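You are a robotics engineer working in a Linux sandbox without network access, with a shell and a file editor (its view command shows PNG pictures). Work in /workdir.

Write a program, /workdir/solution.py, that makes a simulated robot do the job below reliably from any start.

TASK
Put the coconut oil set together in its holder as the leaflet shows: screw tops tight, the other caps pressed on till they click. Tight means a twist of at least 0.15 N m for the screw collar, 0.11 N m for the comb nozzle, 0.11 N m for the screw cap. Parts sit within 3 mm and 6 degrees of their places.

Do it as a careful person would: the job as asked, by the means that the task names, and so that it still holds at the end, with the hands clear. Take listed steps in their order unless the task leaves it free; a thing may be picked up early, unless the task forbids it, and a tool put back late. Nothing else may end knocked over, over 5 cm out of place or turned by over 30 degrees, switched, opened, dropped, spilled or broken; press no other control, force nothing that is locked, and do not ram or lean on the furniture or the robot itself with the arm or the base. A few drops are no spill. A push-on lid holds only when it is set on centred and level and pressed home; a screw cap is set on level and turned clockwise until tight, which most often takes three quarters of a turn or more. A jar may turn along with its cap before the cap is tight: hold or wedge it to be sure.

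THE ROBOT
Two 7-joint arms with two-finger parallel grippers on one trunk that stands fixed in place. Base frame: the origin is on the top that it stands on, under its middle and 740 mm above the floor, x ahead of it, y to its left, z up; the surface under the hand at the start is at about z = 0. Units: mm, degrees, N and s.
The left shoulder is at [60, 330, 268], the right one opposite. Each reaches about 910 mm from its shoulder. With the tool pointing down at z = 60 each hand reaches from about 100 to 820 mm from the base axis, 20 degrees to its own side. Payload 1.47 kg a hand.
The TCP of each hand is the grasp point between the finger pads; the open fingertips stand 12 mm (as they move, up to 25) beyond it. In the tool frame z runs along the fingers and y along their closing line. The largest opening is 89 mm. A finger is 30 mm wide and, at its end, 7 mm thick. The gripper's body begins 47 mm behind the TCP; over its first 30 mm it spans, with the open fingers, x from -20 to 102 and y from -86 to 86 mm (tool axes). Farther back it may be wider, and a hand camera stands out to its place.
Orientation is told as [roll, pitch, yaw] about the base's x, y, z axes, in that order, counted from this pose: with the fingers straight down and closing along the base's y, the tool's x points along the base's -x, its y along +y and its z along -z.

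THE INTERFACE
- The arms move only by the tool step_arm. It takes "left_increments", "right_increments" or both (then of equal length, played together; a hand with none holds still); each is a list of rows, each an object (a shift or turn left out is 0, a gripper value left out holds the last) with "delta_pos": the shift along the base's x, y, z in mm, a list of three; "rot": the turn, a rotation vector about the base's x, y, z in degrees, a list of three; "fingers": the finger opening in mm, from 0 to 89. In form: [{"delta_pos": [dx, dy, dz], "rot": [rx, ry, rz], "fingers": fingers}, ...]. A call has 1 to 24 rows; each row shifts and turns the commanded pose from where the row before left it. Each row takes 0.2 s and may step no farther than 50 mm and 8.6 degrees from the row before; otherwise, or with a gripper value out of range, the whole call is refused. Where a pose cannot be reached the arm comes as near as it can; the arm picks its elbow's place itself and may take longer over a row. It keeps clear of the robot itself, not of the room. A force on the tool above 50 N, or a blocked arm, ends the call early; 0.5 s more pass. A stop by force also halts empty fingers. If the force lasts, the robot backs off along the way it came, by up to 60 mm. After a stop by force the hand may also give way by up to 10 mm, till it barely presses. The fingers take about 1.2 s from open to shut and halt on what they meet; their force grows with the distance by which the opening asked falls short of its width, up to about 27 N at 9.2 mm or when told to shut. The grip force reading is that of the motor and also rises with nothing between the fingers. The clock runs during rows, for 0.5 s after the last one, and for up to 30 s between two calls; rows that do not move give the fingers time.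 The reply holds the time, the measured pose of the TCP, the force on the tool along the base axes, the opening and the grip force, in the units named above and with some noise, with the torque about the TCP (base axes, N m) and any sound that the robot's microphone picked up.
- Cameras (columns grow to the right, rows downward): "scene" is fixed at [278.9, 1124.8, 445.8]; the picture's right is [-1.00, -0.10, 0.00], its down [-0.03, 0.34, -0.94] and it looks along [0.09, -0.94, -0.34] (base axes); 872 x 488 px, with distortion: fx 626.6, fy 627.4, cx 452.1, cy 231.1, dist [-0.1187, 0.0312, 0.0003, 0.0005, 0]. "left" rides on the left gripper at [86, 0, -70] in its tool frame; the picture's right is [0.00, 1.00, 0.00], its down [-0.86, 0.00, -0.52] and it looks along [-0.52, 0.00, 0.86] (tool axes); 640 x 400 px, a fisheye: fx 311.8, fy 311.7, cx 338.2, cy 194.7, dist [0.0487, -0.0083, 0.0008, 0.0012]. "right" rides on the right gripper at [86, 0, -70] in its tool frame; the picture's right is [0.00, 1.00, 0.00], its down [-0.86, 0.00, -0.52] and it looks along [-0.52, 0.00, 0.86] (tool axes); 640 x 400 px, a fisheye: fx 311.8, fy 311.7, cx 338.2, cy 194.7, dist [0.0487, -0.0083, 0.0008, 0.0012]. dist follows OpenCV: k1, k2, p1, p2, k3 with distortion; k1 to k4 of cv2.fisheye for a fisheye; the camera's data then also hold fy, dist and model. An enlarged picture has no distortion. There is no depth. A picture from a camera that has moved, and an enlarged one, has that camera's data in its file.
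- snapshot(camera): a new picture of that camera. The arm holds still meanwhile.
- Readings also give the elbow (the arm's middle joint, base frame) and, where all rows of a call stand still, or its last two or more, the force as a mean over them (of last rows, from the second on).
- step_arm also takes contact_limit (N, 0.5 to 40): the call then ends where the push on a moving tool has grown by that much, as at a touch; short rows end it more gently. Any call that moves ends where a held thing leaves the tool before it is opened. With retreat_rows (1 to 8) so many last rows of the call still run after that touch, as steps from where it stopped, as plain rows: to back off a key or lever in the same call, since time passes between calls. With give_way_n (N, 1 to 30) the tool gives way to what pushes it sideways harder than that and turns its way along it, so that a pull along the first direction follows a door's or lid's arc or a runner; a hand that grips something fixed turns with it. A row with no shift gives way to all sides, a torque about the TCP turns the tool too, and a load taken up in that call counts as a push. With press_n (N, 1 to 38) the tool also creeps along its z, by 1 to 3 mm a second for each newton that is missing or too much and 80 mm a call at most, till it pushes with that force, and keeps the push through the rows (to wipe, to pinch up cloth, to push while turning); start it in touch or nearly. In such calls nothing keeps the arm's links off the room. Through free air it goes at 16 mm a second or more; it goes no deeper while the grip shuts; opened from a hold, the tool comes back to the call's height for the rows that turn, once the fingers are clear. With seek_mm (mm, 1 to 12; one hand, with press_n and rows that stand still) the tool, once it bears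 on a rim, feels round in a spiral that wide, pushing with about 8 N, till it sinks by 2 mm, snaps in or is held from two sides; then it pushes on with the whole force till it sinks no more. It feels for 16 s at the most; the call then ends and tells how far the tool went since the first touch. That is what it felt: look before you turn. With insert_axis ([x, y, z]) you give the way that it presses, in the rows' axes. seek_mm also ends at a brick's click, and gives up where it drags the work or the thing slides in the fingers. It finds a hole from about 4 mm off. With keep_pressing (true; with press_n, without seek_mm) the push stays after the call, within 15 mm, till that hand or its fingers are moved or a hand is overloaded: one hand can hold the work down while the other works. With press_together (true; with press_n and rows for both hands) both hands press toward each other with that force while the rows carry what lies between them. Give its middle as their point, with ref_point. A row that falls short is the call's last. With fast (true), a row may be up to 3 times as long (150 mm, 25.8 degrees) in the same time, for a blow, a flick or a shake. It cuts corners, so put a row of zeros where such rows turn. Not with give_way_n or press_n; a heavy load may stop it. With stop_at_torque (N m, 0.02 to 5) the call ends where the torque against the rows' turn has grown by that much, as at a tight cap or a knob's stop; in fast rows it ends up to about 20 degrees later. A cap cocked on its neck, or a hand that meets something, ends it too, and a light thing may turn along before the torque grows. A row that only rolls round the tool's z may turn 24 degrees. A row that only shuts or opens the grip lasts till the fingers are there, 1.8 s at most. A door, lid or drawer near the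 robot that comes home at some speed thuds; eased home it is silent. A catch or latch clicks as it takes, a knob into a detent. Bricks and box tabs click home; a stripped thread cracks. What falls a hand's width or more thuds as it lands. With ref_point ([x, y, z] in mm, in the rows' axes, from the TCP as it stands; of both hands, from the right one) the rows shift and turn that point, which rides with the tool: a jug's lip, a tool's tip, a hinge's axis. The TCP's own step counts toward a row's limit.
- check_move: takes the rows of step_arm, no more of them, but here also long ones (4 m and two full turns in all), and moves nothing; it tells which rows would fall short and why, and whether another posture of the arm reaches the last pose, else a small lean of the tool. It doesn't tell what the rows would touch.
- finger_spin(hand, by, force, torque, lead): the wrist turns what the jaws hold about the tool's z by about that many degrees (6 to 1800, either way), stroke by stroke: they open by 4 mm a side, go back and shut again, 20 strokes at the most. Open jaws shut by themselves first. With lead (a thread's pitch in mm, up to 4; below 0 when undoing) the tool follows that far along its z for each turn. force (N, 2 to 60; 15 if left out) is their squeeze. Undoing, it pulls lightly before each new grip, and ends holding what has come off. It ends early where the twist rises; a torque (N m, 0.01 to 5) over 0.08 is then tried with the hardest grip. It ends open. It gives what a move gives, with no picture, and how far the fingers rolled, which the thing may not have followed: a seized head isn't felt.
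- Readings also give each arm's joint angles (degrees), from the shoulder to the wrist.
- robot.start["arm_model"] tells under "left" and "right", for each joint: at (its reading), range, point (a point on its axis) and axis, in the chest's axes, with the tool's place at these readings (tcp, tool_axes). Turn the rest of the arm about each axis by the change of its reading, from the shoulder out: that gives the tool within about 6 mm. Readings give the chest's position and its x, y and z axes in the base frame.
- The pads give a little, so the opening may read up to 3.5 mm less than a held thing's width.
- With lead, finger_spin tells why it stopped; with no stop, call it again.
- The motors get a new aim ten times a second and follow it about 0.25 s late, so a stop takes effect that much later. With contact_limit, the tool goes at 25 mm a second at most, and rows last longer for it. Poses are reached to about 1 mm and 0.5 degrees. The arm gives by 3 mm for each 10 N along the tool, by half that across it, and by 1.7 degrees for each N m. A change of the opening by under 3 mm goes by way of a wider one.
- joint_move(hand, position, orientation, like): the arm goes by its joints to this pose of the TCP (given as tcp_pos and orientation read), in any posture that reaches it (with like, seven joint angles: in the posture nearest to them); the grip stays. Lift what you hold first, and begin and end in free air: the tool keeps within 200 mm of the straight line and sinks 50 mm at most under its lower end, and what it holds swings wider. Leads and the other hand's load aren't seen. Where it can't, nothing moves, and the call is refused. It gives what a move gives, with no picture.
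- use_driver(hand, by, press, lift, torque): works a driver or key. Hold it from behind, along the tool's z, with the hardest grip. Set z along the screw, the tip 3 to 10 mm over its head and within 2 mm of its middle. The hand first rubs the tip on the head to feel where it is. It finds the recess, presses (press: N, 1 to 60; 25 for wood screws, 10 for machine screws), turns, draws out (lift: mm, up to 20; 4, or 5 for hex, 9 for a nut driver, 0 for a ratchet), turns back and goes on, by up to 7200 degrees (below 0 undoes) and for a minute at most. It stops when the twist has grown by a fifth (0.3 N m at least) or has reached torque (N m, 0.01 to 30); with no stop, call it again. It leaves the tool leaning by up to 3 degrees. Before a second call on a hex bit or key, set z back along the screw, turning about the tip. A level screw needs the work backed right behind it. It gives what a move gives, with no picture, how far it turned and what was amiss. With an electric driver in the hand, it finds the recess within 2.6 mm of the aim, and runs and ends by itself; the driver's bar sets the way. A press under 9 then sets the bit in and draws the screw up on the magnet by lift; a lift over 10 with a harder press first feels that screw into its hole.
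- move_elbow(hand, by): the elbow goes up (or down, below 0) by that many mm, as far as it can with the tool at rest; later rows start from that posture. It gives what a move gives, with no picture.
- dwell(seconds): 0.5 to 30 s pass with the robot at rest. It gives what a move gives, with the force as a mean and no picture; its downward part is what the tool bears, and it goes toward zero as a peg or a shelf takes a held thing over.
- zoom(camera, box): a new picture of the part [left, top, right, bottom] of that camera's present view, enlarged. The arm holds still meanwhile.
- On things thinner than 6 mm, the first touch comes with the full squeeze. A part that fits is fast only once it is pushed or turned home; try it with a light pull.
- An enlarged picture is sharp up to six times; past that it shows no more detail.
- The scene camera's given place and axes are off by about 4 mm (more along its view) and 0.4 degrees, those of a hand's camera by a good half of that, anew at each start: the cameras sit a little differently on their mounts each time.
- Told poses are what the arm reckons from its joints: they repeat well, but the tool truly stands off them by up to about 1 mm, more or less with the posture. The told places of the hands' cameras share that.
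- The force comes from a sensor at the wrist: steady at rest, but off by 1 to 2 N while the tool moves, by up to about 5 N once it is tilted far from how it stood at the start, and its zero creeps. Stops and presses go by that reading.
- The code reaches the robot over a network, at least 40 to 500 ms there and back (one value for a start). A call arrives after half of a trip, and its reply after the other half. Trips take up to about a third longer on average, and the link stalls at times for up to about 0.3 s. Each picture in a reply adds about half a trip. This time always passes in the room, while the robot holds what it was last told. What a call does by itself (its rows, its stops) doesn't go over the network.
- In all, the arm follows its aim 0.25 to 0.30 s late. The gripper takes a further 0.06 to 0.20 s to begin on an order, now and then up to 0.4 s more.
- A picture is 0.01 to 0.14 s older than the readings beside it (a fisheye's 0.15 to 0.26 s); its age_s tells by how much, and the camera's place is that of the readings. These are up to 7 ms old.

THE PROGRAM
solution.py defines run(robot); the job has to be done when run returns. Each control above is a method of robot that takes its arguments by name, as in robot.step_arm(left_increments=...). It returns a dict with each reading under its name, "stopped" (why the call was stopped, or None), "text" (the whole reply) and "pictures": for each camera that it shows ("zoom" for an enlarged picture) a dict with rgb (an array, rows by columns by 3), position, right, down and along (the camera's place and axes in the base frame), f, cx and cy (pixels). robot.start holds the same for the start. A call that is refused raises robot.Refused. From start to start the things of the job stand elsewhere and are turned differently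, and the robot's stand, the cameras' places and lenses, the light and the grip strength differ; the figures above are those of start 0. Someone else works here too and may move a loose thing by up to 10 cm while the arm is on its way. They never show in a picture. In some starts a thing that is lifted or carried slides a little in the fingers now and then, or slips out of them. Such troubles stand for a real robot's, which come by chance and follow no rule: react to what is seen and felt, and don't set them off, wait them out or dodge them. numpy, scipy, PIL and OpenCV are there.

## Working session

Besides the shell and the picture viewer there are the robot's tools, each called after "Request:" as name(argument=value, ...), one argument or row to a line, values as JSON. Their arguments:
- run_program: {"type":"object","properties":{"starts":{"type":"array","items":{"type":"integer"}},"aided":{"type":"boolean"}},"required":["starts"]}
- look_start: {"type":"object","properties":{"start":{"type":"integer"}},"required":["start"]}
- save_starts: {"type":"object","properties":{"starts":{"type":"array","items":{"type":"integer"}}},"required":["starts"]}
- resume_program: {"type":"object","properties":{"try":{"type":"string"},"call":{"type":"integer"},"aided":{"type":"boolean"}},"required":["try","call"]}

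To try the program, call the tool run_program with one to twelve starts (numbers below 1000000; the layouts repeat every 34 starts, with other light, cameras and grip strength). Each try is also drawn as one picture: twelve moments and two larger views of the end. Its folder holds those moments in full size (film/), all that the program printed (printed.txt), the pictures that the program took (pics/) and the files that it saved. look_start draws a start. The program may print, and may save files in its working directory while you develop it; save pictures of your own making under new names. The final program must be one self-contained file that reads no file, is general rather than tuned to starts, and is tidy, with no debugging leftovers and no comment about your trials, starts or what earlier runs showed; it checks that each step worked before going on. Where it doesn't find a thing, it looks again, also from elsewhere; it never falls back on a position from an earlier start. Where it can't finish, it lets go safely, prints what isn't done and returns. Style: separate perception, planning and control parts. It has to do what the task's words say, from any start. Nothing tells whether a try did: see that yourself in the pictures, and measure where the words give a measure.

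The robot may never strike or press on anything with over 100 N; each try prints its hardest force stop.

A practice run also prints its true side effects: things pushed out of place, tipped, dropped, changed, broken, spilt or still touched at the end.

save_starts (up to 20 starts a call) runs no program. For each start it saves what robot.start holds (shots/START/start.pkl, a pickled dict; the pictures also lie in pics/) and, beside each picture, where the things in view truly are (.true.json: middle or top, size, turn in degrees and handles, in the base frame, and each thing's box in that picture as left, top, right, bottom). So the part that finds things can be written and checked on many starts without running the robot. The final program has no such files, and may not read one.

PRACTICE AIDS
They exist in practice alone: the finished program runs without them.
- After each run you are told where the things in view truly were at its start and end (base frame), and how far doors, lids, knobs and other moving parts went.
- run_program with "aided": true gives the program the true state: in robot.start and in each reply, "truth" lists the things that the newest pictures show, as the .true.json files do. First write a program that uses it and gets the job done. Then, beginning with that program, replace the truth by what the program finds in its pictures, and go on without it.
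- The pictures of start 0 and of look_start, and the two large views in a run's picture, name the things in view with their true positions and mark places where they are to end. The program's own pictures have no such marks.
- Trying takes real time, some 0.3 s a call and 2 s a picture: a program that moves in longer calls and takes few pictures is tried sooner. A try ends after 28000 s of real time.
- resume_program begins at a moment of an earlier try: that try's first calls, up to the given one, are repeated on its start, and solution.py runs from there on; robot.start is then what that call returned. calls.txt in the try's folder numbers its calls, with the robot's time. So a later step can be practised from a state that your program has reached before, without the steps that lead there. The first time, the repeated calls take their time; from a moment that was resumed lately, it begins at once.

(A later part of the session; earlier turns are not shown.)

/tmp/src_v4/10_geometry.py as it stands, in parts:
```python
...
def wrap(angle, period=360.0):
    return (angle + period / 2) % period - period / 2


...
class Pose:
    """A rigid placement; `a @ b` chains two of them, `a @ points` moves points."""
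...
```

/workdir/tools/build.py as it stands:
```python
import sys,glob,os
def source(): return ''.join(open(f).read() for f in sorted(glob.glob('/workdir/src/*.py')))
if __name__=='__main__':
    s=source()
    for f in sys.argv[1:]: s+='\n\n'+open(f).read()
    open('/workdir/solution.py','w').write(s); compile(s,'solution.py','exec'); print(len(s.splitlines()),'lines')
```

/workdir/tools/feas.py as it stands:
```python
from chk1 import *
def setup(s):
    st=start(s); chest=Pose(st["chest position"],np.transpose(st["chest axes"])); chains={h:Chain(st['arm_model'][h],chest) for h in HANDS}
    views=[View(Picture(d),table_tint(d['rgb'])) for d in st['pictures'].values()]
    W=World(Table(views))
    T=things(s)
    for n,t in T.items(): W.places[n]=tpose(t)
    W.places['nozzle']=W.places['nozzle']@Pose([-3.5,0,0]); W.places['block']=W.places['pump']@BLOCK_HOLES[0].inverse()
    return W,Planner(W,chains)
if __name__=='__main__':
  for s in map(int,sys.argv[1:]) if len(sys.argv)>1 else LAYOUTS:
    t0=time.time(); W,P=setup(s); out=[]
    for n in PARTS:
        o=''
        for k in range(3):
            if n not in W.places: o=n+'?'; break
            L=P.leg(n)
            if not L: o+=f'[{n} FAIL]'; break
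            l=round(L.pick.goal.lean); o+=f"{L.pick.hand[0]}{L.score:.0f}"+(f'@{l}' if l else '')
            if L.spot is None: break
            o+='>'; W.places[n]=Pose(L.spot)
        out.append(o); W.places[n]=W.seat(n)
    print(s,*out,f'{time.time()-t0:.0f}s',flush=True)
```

```bash
cd /workdir; ls; wc -l src/*.py; cat tools/both.sh
```

```text
pics
runs
shots
solution.py
src
start0
tools
view
    36 src/00_head.py
   164 src/10_geometry.py
   149 src/20_robot.py
    33 src/25_parts.py
   102 src/30_camera.py
    41 src/32_colours.py
   127 src/34_shapes.py
    88 src/35_things.py
    93 src/36_fitting.py
   180 src/40_survey.py
   245 src/42_closeups.py
   181 src/50_planning.py
    61 src/52_world.py
   448 src/54_plans.py
    43 src/56_views.py
   123 src/60_control.py
    33 src/62_eye.py
   113 src/64_crew.py
   143 src/66_scout.py
   308 src/70_skills.py
   106 src/80_job.py
  2817 total
#!/bin/bash
# runs a tool on all layouts in two processes
export OMP_NUM_THREADS=1 OPENBLAS_NUM_THREADS=1
cd /workdir
python3 "$@" 0 1 2 3 5 6 7 8 9 10 11 12 13 14 15 16 > /tmp/f1.txt 2>&1 &
python3 "$@" 17 18 19 20 21 22 23 24 25 26 27 28 29 30 31 32 33 > /tmp/f2.txt 2>&1
wait; cat /tmp/f1.txt /tmp/f2.txt
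```

```bash
cd /workdir; export OMP_NUM_THREADS=1 OPENBLAS_NUM_THREADS=1; python3 tools/build.py; (NEAR=1 python3 tools/lying.py 7 0 1 2 3 5 6 7 8 9 10 > /tmp/ly_a1.txt 2>&1 &) ; NEAR=1 timeout 570 python3 tools/lying.py 8 11 12 14 16 17 18 19 20 21 22 > /tmp/ly_b1.txt 2>&1; grep -c . /tmp/ly_a1.txt /tmp/ly_b1.txt; grep FAIL /tmp/ly_a1.txt /tmp/ly_b1.txt
```

```text
2817 lines
/tmp/ly_a1.txt:9
/tmp/ly_b1.txt:10
/tmp/ly_a1.txt:0 tip:FAIL[hold10,whit32] 55s
/tmp/ly_a1.txt:2 tip^:FAIL[stan2,hold176] 64s
/tmp/ly_a1.txt:5 tip^:FAIL[hold7,brow26] 63s
/tmp/ly_b1.txt:11 but^:FAIL[hold9,brow28] 78s
/tmp/ly_b1.txt:17 tip^:FAIL[hold8,whit34] 48s
/tmp/ly_b1.txt:18 pum:cap0>FAIL[hold14,brow33] 60s
/tmp/ly_b1.txt:19 but^:FAIL[hold8,whit30] 50s
/tmp/ly_b1.txt:22 pum:FAIL[stan18,hold33] 51s
```

```bash
cd /workdir; sleep 45; cat /tmp/ly_a1.txt /tmp/ly_b1.txt; echo ----; cat /tmp/ly_a0.txt /tmp/ly_b0.txt; cat tools/lying.py
```

```text
0 tip:FAIL[hold10,whit32] 55s
1 58s
2 tip^:FAIL[stan2,hold176] 64s
3 72s
5 tip^:FAIL[hold7,brow26] 63s
6 51s
7 53s
8 56s
9 56s
11 but^:FAIL[hold9,brow28] 78s
12 51s
14 43s
16 47s
17 tip^:FAIL[hold8,whit34] 48s
18 pum:cap0>FAIL[hold14,brow33] 60s
19 but^:FAIL[hold8,whit30] 50s
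20 56s
21 53s
22 pum:FAIL[stan18,hold33] 51s
----
0 58s
1 58s
2 tip^:FAIL[stan2,hold176] 63s
3 50s
5 tip^:FAIL[hold7,brow26] 45s
6 hoo:FAIL[leaf17,hold25] 32s
7 38s
8 60s
9 57s
10 71s
11 59s
12 49s
14 45s
16 46s
17 tip^:FAIL[hold8,whit34] 33s
18 40s
19 38s
20 47s
21 59s
22 pum:FAIL[stan18,hold33] 57s
"""offline: every part lying / inverted at random spots (rolled against things if NEAR) -> legs"""
from feas import *
rng=np.random.default_rng(int(sys.argv[1])); NEAR=os.environ.get('NEAR')
for s in map(int,sys.argv[2:]):
    W,P=setup(s); out=[]; t0=time.time()
    for n in PARTS:
        if n not in W.places: W.places[n]=W.seat(n); continue
        a,b=W.places[n].p,W.seat(n).p
        sol=[pc.solid(p,0) for m,p in W.places.items() if m!=n for pc in SHAPES[m].pieces]
        for _ in range(3000):
            spot=a+(b-a)*rng.uniform()+np.r_[rng.normal(0,60 if NEAR else 30,2),0]; spot[2]=0
            att=attitudes(n,resting_tilts(n)); att+=[turn([0,180,0])]*3*(180 in resting_tilts(n))
            pose=resting(n,spot,turn(UP*rng.uniform(0,360))@att[rng.integers(len(att))])
            e=SHAPES[n].edges[::3]; pts=pose@np.linspace(e[:,0],e[:,1],5).reshape(-1,3)
            d=min(min(so.distance(pts).min() for so in sol),min(so.distance(pts).min()+5 for so in P.stand))
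            if d>0 and (not NEAR or d<2): break
        W.places[n]=pose; o=n[:3]+('^' if is_inverted(pose) else '')+':'
        for k in range(7):
            L=P.leg(n) or P.clearing(n,50)
            if not L: L=P.snatch(n); o+='S'*bool(L)
            L=L or P.clearing(n,120)
            if not L:
                pose=W.places[n]; mid=pose@SHAPES[n].middle
                D={m:min(pc.solid(p,0).distance(mid) for pc in SHAPES[m].pieces) for m,p in W.places.items() if m!=n}; D['stand']=min(so.distance(mid) for so in P.stand)
                o+='FAIL['+','.join(f'{m[:4]}{D[m]:.0f}' for m in sorted(D,key=D.get)[:2])+']'; break
            o+=(L.name[:3] if L.name!=n else '')+f'{round(L.pick.goal.lean)}'
            if L.spot is None: break
            grip=centred(L.name,L.pick.goal.inverse()@W.places[L.name]); m=P.set_down(L.pick.hand,L.name,grip,[L.spot,*P.free_spots(L.pick.goal.p,L.pick.hand)[:5]])
            if not m: o+='NOPUT'; break
            q=m.goal@grip; h=lowest(L.name,q); o+=f'({h:.0f})>' if h>1.5 else '>'
            W.places[L.name]=q.shifted(-UP*h)
        else: o+='LOOP'
        out+=[o]*('FAIL' in o or 'LOOP' in o or 'NOPUT' in o or bool(os.environ.get('V'))); W.places[n]=W.seat(n)
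    print(s,*out,f'{time.time()-t0:.0f}s',flush=True)
```

```bash
cd /workdir; cat src/54_plans.py
```

```text
SWINGS = (0, -30, 30, -60, 60)
SPARE_OPENING = 14.0
ROLL_LIMIT = 152.0
TRAVEL_HEIGHT = 122.0
SLIDE_ROOM = 22.0
HOVER = {"roller": 22.0, "nozzle": 20.0}
LEANS = (0, -15, 15, -30, 30, 45, -45, 60, 70)
RAISING_LEANS = (55, 62, 48, -42, -32)
RAISED_BY = {"pump": 72.0, "nozzle": 60.0}
GOOD_SCORE = 3.0


class Move(NamedTuple):
    """A way to a tool pose: from a height at which the arm may travel to a hover, and on in a straight line."""

    hand: str
    high: Pose
    hover: Pose
    goal: Pose
    opening: float
    postures: np.ndarray
    score: float


class Leg(NamedTuple):
    """How a part is picked up, and where it is then set down on the table unless it goes to its seat."""

    name: str
    pick: Move
    spot: np.ndarray | None
    score: float


def other_hand(hand):
    return HANDS[1 - HANDS.index(hand)]


def regrip_opening(name):
    return 50.0 if name == "nozzle" else PARTS[name].width + 10


def fitting_leans(name):
    return LEANS[:1] if PARTS[name].how == "screw" else LEANS[:5]


def ways_to_pick(pose):
    """The leans, each with how shy the grasp is, for moving a part elsewhere; the plainest come first."""
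    if is_upright(pose):
        return [(lean, shy) for shy in (0, 1) for lean in LEANS]
    flat = [(lean, shy) for shy in (0, 1, -1) for lean in LEANS[:5]]
    return [(lean, 0) for lean in RAISING_LEANS] + flat * is_lying(pose)


def grips(name, opening):
    return -4.0 < opening - PARTS[name].width < 2.0


def is_caught(name, pose, tool, opening):
    """Whether fingers that have shut to this opening are likely to hold a part that was in this pose."""
    if is_upright(pose):
        return grips(name, opening)
    return EMPTY < opening < np.ptp((tool.inverse() @ pose @ SHAPES[name].skin)[:, 1]) + 3


def bearing(pose):
    """How a part is turned on the table."""
    return heading(pose.R[:, 2]) if is_lying(pose) else pose.yaw


def clear_of_comb(comb, most):
    """How far back, at `most`, the fingers should turn so as not to shut on a comb that is `comb` degrees askew."""
    angles = np.arange(0, most + 1, 3.0)
    askew = np.abs(wrap(angles - comb, 180))
    return angles[np.argmax(np.where(askew < 26, angles - 2 * askew, -100))]


def reaching(name, point, facing, lean):
    """The tool pose that has the fingertips round a point of a part, with their lower corner at its height."""
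    tool, side = Pose.tool((0, 0, 0), facing, lean), -np.sign(lean) or 1.0
    corner = point + side * level(facing) * FINGER_HALF_WIDTH * max(0.0, 1 - abs(lean) / 45)
    return tool.shifted(corner - tool @ (side * FINGER_HALF_WIDTH, 0, fingertip(PARTS[name].width)))


def under(name, pose, along):
    """How deep the fingertips go at a point of a lying part's axis."""
    x, y, z = pose @ (0, 0, along)
    return np.array([x, y, max(lowest(name, pose) + 1.2, z - 14)])


def grasp(name, pose, facing, lean, shy=0):
    """The tool pose that grips a part.

    A `shy` grasp takes less of a standing part, and takes a lying one nearer to its top (1) or its foot (-1).
    """
    part, height = PARTS[name], SHAPES[name].height
    if not is_lying(pose):
        back = (-np.sign(lean) or 1.0) * level(facing) * 9 * (1 - abs(lean) / 90)
        point = pose @ (0, 0, part.reach if is_upright(pose) else min(height - 3, 40))
        return reaching(name, point + shy * (back + UP * np.clip(part.waist - part.reach - 8, 0, 5)), facing, lean)
    along = part.waist + shy * (height / 4.5 if name in POCKETS else 6)
    if abs(lean) > 30:
        cos, sin = level(abs(lean))[:2]
        farthest = along + (part.width / 2 - 1) * cos / sin
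        along = RAISED_BY.get(name, np.clip(2 * FINGER_HALF_WIDTH * cos + 1, along, farthest))
    return reaching(name, under(name, pose, along), facing, lean)


def pinches(name, pose, lean, opening):
    """Grasps of a fallen part from all sides, each with what speaks for it; a tapering end would be squeezed out."""
    skin, depth = pose @ SHAPES[name].skin, under(name, pose, SHAPES[name].middle[2])[2]
    pads = np.array([(0, 3), (-4, 3), (4, 3), (0, -4.5)]) + (0, fingertip(PARTS[name].width))
    for askew in range(0, 360, 15):
        facing = bearing(pose) + askew
        ahead = skin @ level(facing)
        for off in np.linspace(-1, 1, 7):
            point = level(facing) * np.interp(off, (-1, 1), (ahead.min() - 5, ahead.max() + 5)) + UP * depth
            tool = reaching(name, point, facing, lean)
            x, y, z = (tool.inverse() @ skin).T
            caught = [y[(np.abs(x - middle) < FINGER_HALF_WIDTH) & (z < tip)] for middle, tip in pads]
            whole, behind, before, deep = (np.ptp(ys) if len(ys) else -99 for ys in caught)
            if max(whole, behind, before) + 7 < opening and abs(behind - before) < 6 and deep > max(whole - 2.5, 0):
                merit = 10 - 0.25 * abs(wrap(askew, 90)) - 6 * abs(off) - 0.15 * (opening - whole)
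                yield tool @ Pose((0, caught[0].min() + whole / 2, 0)), merit


def centred(name, grip):
    """A part's pose in the tool frame once fingers on its sides have centred it and turned it square."""
    if abs(grip.R[1, 2]) > 0.7:
        return grip
    if name in POCKETS:
        side = max((sign * grip.R[:, k] for k in (0, 1) for sign in (-1, 1)), key=lambda axis: axis[1])
        grip = grip.turned(np.degrees(np.cross(side, (0, 1, 0))), grip @ (0, 0, PARTS[name].waist))
    return grip.shifted([0, -(grip @ (0, 0, PARTS[name].waist))[1], 0])


def facings(name, pose, lean):
    """The headings that the camera may have in a grasp; a lying part is gripped so that it can be raised."""
    if is_lying(pose):
        return bearing(pose) + np.array([180 * (lean > 0)] if lean else [0, 180])
    if name == "nozzle":
        return pose.yaw + np.add.outer([0, 180], [0, -13, 13, -26, 26]).ravel()
    return pose.yaw + np.arange(0, 360, 90 if name in POCKETS else 15)


def leaving_tilts(name, grip):
    """The tilts at which a held part can be left on the table: upright if the grip allows, else to be raised anew."""
    along, lying = grip.R[2, 2], resting_tilts(name)[0]
    return (0,) if along < -0.7 else (0, lying) if along < -0.3 else (lying,) if along < 0.8 else (180,)


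def load_balls(name, grip):
    """Balls (x, y, z, radius) that fill a held part, in the tool frame."""
    corners = SHAPES[name].corners
    radius = np.hypot(corners[:, 0], corners[:, 1]).max()
    heights = np.linspace(radius / 2, SHAPES[name].height - radius / 2, 5)
    return np.c_[grip @ np.outer(heights, UP), np.full(5, radius)]


def lowest_finger_point(tool, opening):
    return (tool @ [(x, 0, fingertip(opening)) for x in (-FINGER_HALF_WIDTH, FINGER_HALF_WIDTH)])[:, 2].min()


def between(a, b):
    return Pose((a.p + b.p) / 2, a.R)


def way_up(body, hover, q, load, rise, enough):
    """The score, end and postures of the best way up from a hover: straight, or aslant if the load has room."""
    ways = [UP * rise] + [UP * rise + 80 * level(a) for a in range(0, 360, 45)]
    options = body.follow([[hover.shifted(way / 2), hover.shifted(way)] for way in ways], start=q)
    for score, _, k, postures in sorted(options, key=lambda option: 8 * (option[2] > 0) - min(option[0], enough)):
        swept = np.linspace(load + ways[k] / 8, load + ways[k], 8)
        if k == 0 or all(solid.distance(swept).min() > 6 for solid in body.solids):
            return score, hover.shifted(ways[k]), postures
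    return None, None, None


def best_of(options):
    return max(filter(None, options), key=lambda option: option.score, default=None)


def first_good(options):
    """The first option that is good enough, or else the best."""
    poor = []
    for option in filter(None, options):
        if option.score > GOOD_SCORE:
            return option
        poor.append(option)
    return best_of(poor)


class Planner:
    """Chooses hands, grasps and postures. The hand that is not at work waits in one of its resting postures."""

    def __init__(self, world, chains):
        self.world, self.chains = world, chains
        self.stand = stand_solids([chain.shoulder for chain in chains.values()])
        self.rests = {hand: self._rests(hand) for hand in HANDS}
        self.failures = []

    def body(self, hand, opening, skip=(), load=None, others=(), travelling=False, leaflet_gap=LEAFLET_GAP):
        """The arm among its obstacles; without `others`, only the other arm's column and shoulder count."""
        shoulder = self.chains[other_hand(hand)].shoulder
        others = [Capsule(shoulder * [1, 1, 0], shoulder, 52, COLUMN_GAP),
                  *(others or [Capsule(shoulder, shoulder + 60 * UP, 52, SELF_GAP)])]
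        solids = self.world.solids(skip, leaflet_gap) + self.stand + others + [self.world.blanket()] * travelling
        return Body(self.chains[hand], solids, opening, load)

    def _rests(self, hand):
        """Postures with the hand high up round its own shoulder, each with the arm's solids."""
        chain, rests = self.chains[hand], []
        body = Body(chain, self.world.table.walls() + self.stand + [Wall(-UP, -290.0)], FULL_OPENING)
        for azimuth in range(30, -150, -20):
            a = chain.sense * azimuth
            found = body.follow([[Pose.tool(chain.shoulder + reach * level(a) + UP * rise, a)]
                                 for reach, rise in ((230, 170), (410, 110))])
            found = [q[0] for _, gap, _, q in found if gap > 25]
            if rests and not found:
                break
            rests += found
        return [(q, chain.solids(q, FULL_OPENING)) for q in rests]

    def room(self, hand, postures, solids):
        """How far these postures of an arm stay from the solids."""
        return Body(self.chains[hand], [], FULL_OPENING).gap_to(np.atleast_2d(postures), solids).min()

    def rests_for(self, hand, postures, now, way=None):
        """The other arm's resting postures that leave room for these postures, and best for the way there too."""
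        way = postures if way is None else way
        rated = [(0.1 * np.abs(q - now)[:4].sum() - min(self.room(hand, way, solids), 60), q)
                 for q, solids in self.rests[other_hand(hand)] if self.room(hand, postures, solids) > 0]
        return [q for _, q in sorted(rated, key=lambda entry: entry[0])]

    def _distrust(self, hand, goal):
        """How much it speaks against a move that one like it has failed before."""
        return sum(4.0 + 9.0 * (np.linalg.norm(turn_vector(goal.R @ failed.goal.R.T)) < 25) for failed in self.failures
                   if failed.hand == hand and np.linalg.norm((goal.p - failed.goal.p)[:2]) < 25)

    def _best(self, hand, body, hovers, goals, loads, height, bonus):
        """The best of the ways to these goals, where the load's skin is at `loads`; it is to come from `height`."""
        options = body.follow([[hover, between(hover, goal), goal] for hover, goal in zip(hovers, goals)], SWINGS)
        distrust = np.array([self._distrust(hand, goal) for goal in goals])
        bonus = bonus - distrust
        options = sorted((option for option in options if distrust[option[2]] < 25),
                         key=lambda option: -option[0] - bonus[option[2]])
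        moves = []
        for score, _, i, postures in options[:10]:
            if moves and best_of(moves).score > score + bonus[i] - 3:
                break
            load = loads[i] + hovers[i].p - goals[i].p
            up_score, high, up = way_up(body, hovers[i], postures[0], load, max(height - load[:, 2].min(), 0), score)
            if high:
                postures = np.vstack([up[::-1], postures])
                room = max(self.room(hand, postures, solids) for _, solids in self.rests[other_hand(hand)])
                if room > 4:
                    score = min(score, up_score + 5, room - 15) + bonus[i]
                    moves.append(Move(hand, high, hovers[i], goals[i], body.opening, postures, score))
        return best_of(moves)

    def _taking(self, hand, name, pose, opening):
        """The arm as it goes for a part; one that has rolled up to the leaflet is worth brushing that."""
        gap = LEAFLET_GAP if is_upright(pose) else -2.0
        return self.body(hand, opening, [name] + self.world.in_line_with(pose.p), leaflet_gap=gap)

    def _take(self, hand, name, pose, goals, opening, bonus):
        """The best way to one of these grasps of a part, or None."""
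        depth = (pose @ SHAPES[name].corners)[:, 2].max() + 20 - lowest_finger_point(goals[0], opening)
        if name == "pump" and is_upright(pose):
            hovers = [goal.shifted(UP * 66) for goal in goals]
        else:
            hovers = [goal.shifted(-goal.R[:, 2] * depth) for goal in goals]
        body, loads = self._taking(hand, name, pose, opening), [pose @ SHAPES[name].skin[::11]] * len(goals)
        return self._best(hand, body, hovers, goals, loads, TRAVEL_HEIGHT, bonus)

    def pick(self, hand, name, pose, lean=0.0, shy=0, facing=None):
        """The best way to take hold of a part, or None."""
        headings = facings(name, pose, lean) if facing is None else np.array([facing])
        askew = np.abs(wrap(headings - pose.yaw, 180)) if name == "nozzle" and is_upright(pose) else 0
        return self._take(hand, name, pose, [grasp(name, pose, facing, lean, shy) for facing in headings],
                          PARTS[name].width + SPARE_OPENING, -0.1 * askew - 2 * abs(shy))

    def can_follow(self, name, move):
        """Whether a hand that is at the hover of a pick can go on with this changed one."""
        body = self._taking(move.hand, name, self.world.places[name], move.opening)
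        return bool(body.follow([[move.hover, between(move.hover, move.goal), move.goal]], start=move.postures[2]))

    def put(self, hand, name, grip, places, clear, skip=(), bonus=0.0):
        """The best way to bring a held part down into one of these poses from above the height `clear`, or None."""
        goals = [place @ grip.inverse() for place in places]
        hovers = [goal.shifted(UP * (clear - lowest(name, places[0]))) for goal in goals]
        body = self.body(hand, PARTS[name].width + SPARE_OPENING, [name, *skip])
        loads = [place @ SHAPES[name].skin[::11] for place in places]
        return self._best(hand, body, hovers, goals, loads, max(TRAVEL_HEIGHT, clear + SLIDE_ROOM), bonus)

    def fit(self, hand, name, grip):
        """The best way to bring a held part down to its seat, or None."""
        seat = self.world.seat(name)
        stack = [other for other in self.world.in_line_with(seat.p) if other != name]
        clear = self.world.top(stack + ["holder"]) + HOVER.get(name, 14.0)
        places = [Pose.upright(seat.p, seat.yaw + yaw) for yaw in range(0, 360, 90 if name in POCKETS else 15)]
        if PARTS[name].how != "screw":
            return self.put(hand, name, grip, places, clear, stack)
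        moves = [self.put(hand, name, grip, places[k:k + 6], clear, stack) for k in range(0, len(places), 6)]
        return best_of(self._with_strokes(move, name, wind_back=True) for move in moves if move)

    def set_down(self, hand, name, grip, spots):
        """The best way to leave a held part on the table, at the first of these spots that will do, or None."""
        moves = (first_good(self._put_on_table(hand, name, grip, spot, tilt) for spot in spots)
                 for tilt in leaving_tilts(name, grip))
        return next(filter(None, moves), None)

    def _put_on_table(self, hand, name, grip, spot, tilt):
        attitude = turn([0, tilt, 0]) @ turn(UP * -heading(grip.R[2]))
        places = [Pose(spot, turn(UP * yaw) @ attitude) for yaw in range(0, 360, 30)]
        fingers = lowest_finger_point(places[0] @ grip.inverse(), PARTS[name].width)
        lift = max(-lowest(name, places[0]), 4.0 - fingers)
        places = [place.shifted(UP * lift) for place in places]
        bonus = np.array([-20.0 * (is_lying(place) and not self.pick(hand, name, place, RAISING_LEANS[0]))
                          for place in places])
        return self.put(hand, name, grip, places, lowest(name, places[0]) + 35, bonus=bonus)

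    def regrip(self, name):
        """The best way to take hold of a part that is on its seat, or None."""
        pose = self.world.places[name]
        if PARTS[name].how == "screw":
            moves = (self.pick(hand, name, pose, facing=facing) for hand in HANDS for facing in facings(name, pose, 0))
            return best_of(self._with_strokes(move, name, wind_back=False) for move in moves if move)
        return first_good(best_of(self.pick(hand, name, pose, lean) for hand in HANDS) for lean in fitting_leans(name))

    def leg(self, name):
        """The next leg of a part's way to its seat, or None."""
        pose = self.world.places[name]
        fits = functools.cache(lambda hand, lean: self.fit(hand, name, grasp(name, Pose(), 0, lean).inverse()))
        picks = functools.cache(lambda hand, lean, shy: self.pick(hand, name, pose, lean, shy))

        def direct(hand, lean):
            pick = is_upright(pose) and fits(hand, lean) and picks(hand, lean, 0)
            return Leg(name, pick, None, min(fits(hand, lean).score, pick.score)) if pick else None

        def options():
            for lean in fitting_leans(name):
                yield best_of(direct(hand, lean) for hand in HANDS)
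                fit = best_of(fits(hand, lean) for hand in HANDS)
                plain = fit and direct(fit.hand, lean)
                if fit and name != "pump" and not (plain and plain.score == fit.score):
                    relay = first_good(self._relay(name, best_of(picks(hand, *way) for hand in HANDS), fit.hand, lean)
                                       for way in ways_to_pick(pose))
                    yield relay and relay._replace(score=min(relay.score, fit.score) - 0.5)

        if name == "pump" and is_lying(pose):
            return (first_good(self._raised(name, picks(hand, lean, 0)) for lean in RAISING_LEANS for hand in HANDS)
                    or self._aside(name, [way for way in ways_to_pick(pose) if abs(way[0]) < 20 and way[1] < 1]))
        return first_good(options())

    def next_leg(self, name):
        """What to pick up next so as to get a part nearer to its seat, or None."""
        return self.leg(name) or self.clearing(name, 50) or self.snatch(name) or self.clearing(name, 120)

    def snatch(self, name):
        """A leg that gets a fallen part out into the open by whatever of it the fingers can reach, or None."""
        pose = self.world.places[name]
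        openings = [PARTS[name].width + spare * SPARE_OPENING for spare in (1, 2, 3.3)] + [FULL_OPENING]
        shut = self._taking(HANDS[0], name, pose, PARTS[name].width)

        def options(lean):
            for opening in openings:
                grasps = [(tool, bonus) for tool, bonus in pinches(name, pose, lean, opening)
                          if shut.hand_gap(tool.p[None], tool.R[None]) > 0]
                for hand in HANDS if grasps else ():
                    goals, bonus = zip(*grasps)
                    yield self._take(hand, name, pose, goals, opening, np.array(bonus))

        picks = () if is_upright(pose) else (best_of(options(lean)) for lean in LEANS[:5])
        return self._into_the_open(name, first_good(picks))

    def clearing(self, name, within):
        """A leg that takes a loose neighbour, `within` so many mm of a part, out of its way, or None."""
        places = self.world.places
        apart = {other: np.linalg.norm(pose.p - places[name] @ SHAPES[name].middle) for other, pose in places.items()
                 if other in PARTS and other not in (name, "pump") and not self.world.is_over_its_seat(other)}
        legs = (self._aside(other, ways_to_pick(places[other]))
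                for other in sorted(apart, key=apart.get) if apart[other] < within)
        return next(filter(None, legs), None)

    def _aside(self, name, ways):
        """A leg to any free spot."""
        pose = self.world.places[name]
        picks = (best_of(self.pick(hand, name, pose, *way) for hand in HANDS) for way in ways)
        return self._into_the_open(name, first_good(picks))

    def _into_the_open(self, name, pick):
        return pick and Leg(name, pick, self.free_spots(pick.goal.p, pick.hand)[0], pick.score)

    def _raised(self, name, pick):
        """A leg straight to the seat, for a lying part that cannot stand on the table."""
        fit = pick and self.fit(pick.hand, name, pick.goal.inverse() @ self.world.places[name])
        return fit and Leg(name, pick, None, min(pick.score, fit.score))

    def _relay(self, name, pick, next_hand, next_lean):
        """A leg to a free spot from which the hand that can fit the part can pick it up."""
        pose = self.world.places[name]
        for spot in self.free_spots(pose.p, pick.hand, next_hand)[:6] if pick else ():
            grip = pick.goal.inverse() @ pose
            put = self._put_on_table(pick.hand, name, grip, spot, leaving_tilts(name, grip)[0])
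            again = put and self.pick(next_hand, name, Pose(spot), next_lean)
            if again and min(put.score, again.score) > GOOD_SCORE:
                return Leg(name, pick, spot, pick.score)
        return None

    def free_spots(self, near, *hands):
        """Clear places on the table that suit these hands, the best first."""
        cells = self.world.table.cells[::12, ::12].reshape(-1, 3)
        solids = self.world.solids() + self.stand
        room = np.min([solid.distance(cells + UP * z) for solid in solids for z in (10, 90)], 0)
        room = np.minimum(room, self.world.table.margin(cells) - 40)
        offsets = [(cells - self.chains[hand].shoulder)[:, :2] for hand in hands]
        strain = sum(np.abs(np.linalg.norm(v, axis=1) - 420) + 10 * np.maximum(np.abs(heading(v)) - INWARD_LIMIT, 0)
                     for v in offsets)
        cost = strain / len(hands) + 0.1 * np.linalg.norm(cells - near, axis=1) - 2 * np.minimum(room, 130)
        return [cells[i] for i in np.argsort(cost) if room[i] > 50]

    def roll_range(self, hand, name, q, others=()):
        """How far the wrist can turn clockwise with shut fingers, and back with open ones; either way they end open."""
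        chain = self.chains[hand]
        skip = self.world.in_line_with(chain.pose(q).p) + [name]
        shut, opened = (self.body(hand, w, skip, others=others) for w in (PARTS[name].width, regrip_opening(name)))
        sign = -np.sign(chain.forward(q)[3][0, 6, 2])
        ranges = []
        for direction, body in ((sign, shut), (-sign, opened)):
            rolls = np.arange(0, max(ROLL_LIMIT - direction * q[6], 1), 6.0)
            postures = q + np.outer(direction * rolls, np.eye(7)[6])
            ends = np.logical_and.accumulate(body.gap(postures) > 4) & (opened.gap(postures) > 4)
            ranges.append(rolls[ends].max(initial=0))
        return ranges

    def _with_strokes(self, move, name, wind_back):
        """The same move, rated by its room for screwing; to make more, the wrist may first be wound back."""
        ahead, back = np.min([self.roll_range(move.hand, name, q) for q in move.postures[[0, 2, -1]]], 0)
        back *= wind_back
        spare = max(back - 12, 0)
        high, hover, goal = (pose.turned(UP * spare, pose.p) for pose in (move.high, move.hover, move.goal))
        roll = np.eye(7)[6] * np.sign(self.chains[move.hand].forward(move.postures[0])[3][0, 6, 2])
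        strokes = move.postures[-1] - np.outer(np.linspace(-back, ahead, 7), roll)
        postures = np.vstack([move.postures + spare * roll, strokes])
        score = move.score + 12 * np.log2(np.clip(ahead + back, 3, 240) / 200)
        return Move(move.hand, high, hover, goal, move.opening, postures, score)
```

```bash
cd /workdir; diff /tmp/src_v4/54_plans.py src/54_plans.py; diff /tmp/src_v4/42_closeups.py src/42_closeups.py; diff /tmp/src_v4/70_skills.py src/70_skills.py; cat /tmp/t4.py
```

```text
112a113
>     pads = np.array([(0, 3), (-4, 3), (4, 3), (0, -4.5)]) + (0, fingertip(PARTS[name].width))
115c116
<         x, y, _ = (skin @ turn(UP * facing)).T
---
>         ahead = skin @ level(facing)
117,122c118,125
<             middle = np.interp(off, (-1, 1), (x.min() - 5, x.max() + 5))
<             caught = y[np.abs(x - middle) < FINGER_HALF_WIDTH + 3]
<             taper = np.ptp([np.ptp(y[np.abs(x - middle - slip) < FINGER_HALF_WIDTH]) for slip in (-4, 4)])
<             if np.ptp(caught) + 7 < opening and taper < 6:
<                 point = turn(UP * facing) @ (middle, (caught.min() + caught.max()) / 2, depth)
<                 yield reaching(name, point, facing, lean), 8 - 0.25 * abs(wrap(askew, 90)) - 6 * abs(off)
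---
>             point = level(facing) * np.interp(off, (-1, 1), (ahead.min() - 5, ahead.max() + 5)) + UP * depth
>             tool = reaching(name, point, facing, lean)
>             x, y, z = (tool.inverse() @ skin).T
>             caught = [y[(np.abs(x - middle) < FINGER_HALF_WIDTH) & (z < tip)] for middle, tip in pads]
>             whole, behind, before, deep = (np.ptp(ys) if len(ys) else -99 for ys in caught)
>             if max(whole, behind, before) + 7 < opening and abs(behind - before) < 6 and deep > max(whole - 2.5, 0):
>                 merit = 10 - 0.25 * abs(wrap(askew, 90)) - 6 * abs(off) - 0.15 * (opening - whole)
>                 yield tool @ Pose((0, caught[0].min() + whole / 2, 0)), merit
200c203
<     def body(self, hand, opening, skip=(), load=None, others=(), travelling=False):
---
>     def body(self, hand, opening, skip=(), load=None, others=(), travelling=False, leaflet_gap=LEAFLET_GAP):
205c208
<         solids = self.world.solids(skip) + self.stand + others + [self.world.blanket()] * travelling
---
>         solids = self.world.solids(skip, leaflet_gap) + self.stand + others + [self.world.blanket()] * travelling
260c263,265
<         return self.body(hand, opening, [name] + self.world.in_line_with(pose.p))
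---
>         """The arm as it goes for a part; one that has rolled up to the leaflet is worth brushing that."""
>         gap = LEAFLET_GAP if is_upright(pose) else -2.0
>         return self.body(hand, opening, [name] + self.world.in_line_with(pose.p), leaflet_gap=gap)
359a365
>         shut = self._taking(HANDS[0], name, pose, PARTS[name].width)
362,364c368,371
<             for hand, opening in itertools.product(HANDS, openings):
<                 grasps = list(pinches(name, pose, lean, opening))
<                 if grasps:
---
>             for opening in openings:
>                 grasps = [(tool, bonus) for tool, bonus in pinches(name, pose, lean, opening)
>                           if shut.hand_gap(tool.p[None], tool.R[None]) > 0]
>                 for hand in HANDS if grasps else ():
91a92,94
>     def is_hidden(self, name, pose, covers):
>         return len(SHAPES[name].outline(pose, self.picture, self.in_view(covers), 300)[0]) < FEWEST_EDGES + 20
> 
114c114
<         """Finds a part anew from the hover, and returns the move with the changes that this calls for."""
---
>         """Finds a part anew if it can be seen from the hover, and returns the move with the changes this calls for."""
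117a118,119
>         if view.is_hidden(name, old, covers):
>             return move
import sys; sys.path.insert(0,'/workdir/tools')
from rv import *
from fake import crew_for
D=pics('047_start109'); R,C=crew_for(109%34); W=C.world; P=C.planner
for sh in (0,4):
    W.places=places(D[106]); W.places['leaflet']=W.places['leaflet']@Pose((0,sh,0)); pose=W.places['tip']
    for lean in LEANS[:5]:
        g=list(pinches('tip',pose,lean,27)); shut=P._taking('left','tip',pose,13)
        gaps=[shut.hand_gap(t.p[None],t.R[None])[0] for t,b in g]
        ok=[(t,b,q) for (t,b),q in zip(g,gaps) if q>0]
        m=ok and P._take('left','tip',pose,[o[0] for o in ok],27,np.array([o[1] for o in ok]))
        print(sh,lean,len(g),len(ok),round(max(gaps),1),m and (round(m.score,1),(m.goal.inverse()@pose@SHAPES['tip'].middle).round(1),round(wrap(m.goal.yaw-bearing(pose),180))))
```

```bash
cd /workdir; export OMP_NUM_THREADS=1 OPENBLAS_NUM_THREADS=1; cp -r src /tmp/src_v5a; python3 - <<'E'
import sys; sys.path.insert(0,'/workdir/tools'); from ed import *
sub('src/54_plans.py','''            if max(whole, behind, before) + 7 < opening and abs(behind - before) < 6 and deep > max(whole - 2.5, 0):
                merit = 10 - 0.25 * abs(wrap(askew, 90)) - 6 * abs(off) - 0.15 * (opening - whole)
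                yield tool @ Pose((0, caught[0].min() + whole / 2, 0)), merit
''','''            if max(whole, behind, before) + 7 < opening and abs(behind - before) < 6 and whole > 0:
                merit = 10 - 0.25 * abs(wrap(askew, 90)) - 6 * abs(off) - 0.15 * (opening - whole)
                yield tool @ Pose((0, caught[0].min() + whole / 2, 0)), merit - 20 * (deep < whole - 2.5)
''')
E
python3 tools/build.py; (NEAR=1 V=1 python3 tools/lying.py 7 0 > /tmp/x1.txt 2>&1 &); NEAR=1 V=1 python3 tools/lying.py 8 11; sleep 5; cat /tmp/x1.txt; python3 /tmp/t4.py
```

```text
2817 lines
11 bro^:55>15>48>0 whi:-32>0 blu:S0(3)>55>0 pum:48 rol:noz0>-42(9)>0 cap:0(3)>48(3)>0 col:S0(3)>55(3)>0 noz:S0(3)>55>0 tip:S0(3)>55(8)>0 but^:FAIL[hold9,brow28] hoo:0(3)>48>0 63s
0 bro^:55>48>0 whi:-42>0 blu:-42>0 pum:0(3)>48 rol:55>55(7)>0 cap:-32>0 col:0(3)>55(3)>0 noz:S0(3)>48>0 tip:S-15>55(8)>0 but:55(7)>0 hoo:-30>0 47s
0 0 156 3 4.0 (np.float64(-5.0), array([-15.1,  -1.3,  19.7]), 30)
0 -15 152 7 6.4 (np.float64(-22.3), array([-10.6,  -0.3,  26.4]), 30)
0 15 152 7 6.4 (np.float64(-21.8), array([10.6,  0.3, 26.4]), 30)
0 -30 134 13 8.2 (np.float64(-20.7), array([-5. , -1.3, 30.5]), 30)
0 30 134 13 8.2 (np.float64(-20.8), array([ 5. ,  1.3, 30.5]), 30)
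4 0 156 13 7.4 (np.float64(-1.1), array([-14.3,  -0.9,  19.7]), 15)
4 -15 152 19 9.9 (np.float64(-6.2), array([-1.1, -0.4, 23.9]), 45)
4 15 152 21 9.9 (np.float64(1.2), array([-16.5,   0. ,  19.1]), 0)
4 -30 134 26 11.7 (np.float64(-17.2), array([-5. , -1.3, 30.5]), 30)
4 30 134 26 11.7 (np.float64(-17.3), array([ 5. ,  1.3, 30.5]), 30)
```

```bash
cd /workdir; tools/both.sh tools/fake.py; python3 tools/unused.py; awk 'length>120' src/*.py
```

```text
0 moves 30 10s
1 moves 48 16s
2 moves 33 13s
3 moves 37 16s
5 moves 40 20s
6 moves 43 16s
7 moves 46 16s
8 moves 31 14s
9 moves 33 12s
10 roller-pick-l:7/2s moves 44 15s
11 moves 43 11s
12 moves 30 11s
13 moves 52 15s
14 moves 25 6s
15 cap-put-l:10/5s moves 83 33s
16 moves 46 14s
17 moves 48 17s
18 moves 34 14s
19 moves 40 17s
20 moves 33 13s
21 moves 36 18s
22 moves 67 24s
23 moves 44 15s
24 moves 30 11s
25 button-put-l:5/4s moves 63 26s
26 moves 39 10s
27 button-pick-l:7/2s hood-pick-l:7/2s moves 77 30s
28 blue-put-l:3/7s moves 34 19s
29 moves 39 13s
30 moves 50 14s
31 moves 27 9s
32 moves 41 9s
33 moves 53 18s
default only box_round most
default only candidates most
default only _least enough
default only _detours count
default only search rounds
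lines 2817 >120: 0 >130 0 max 120
```

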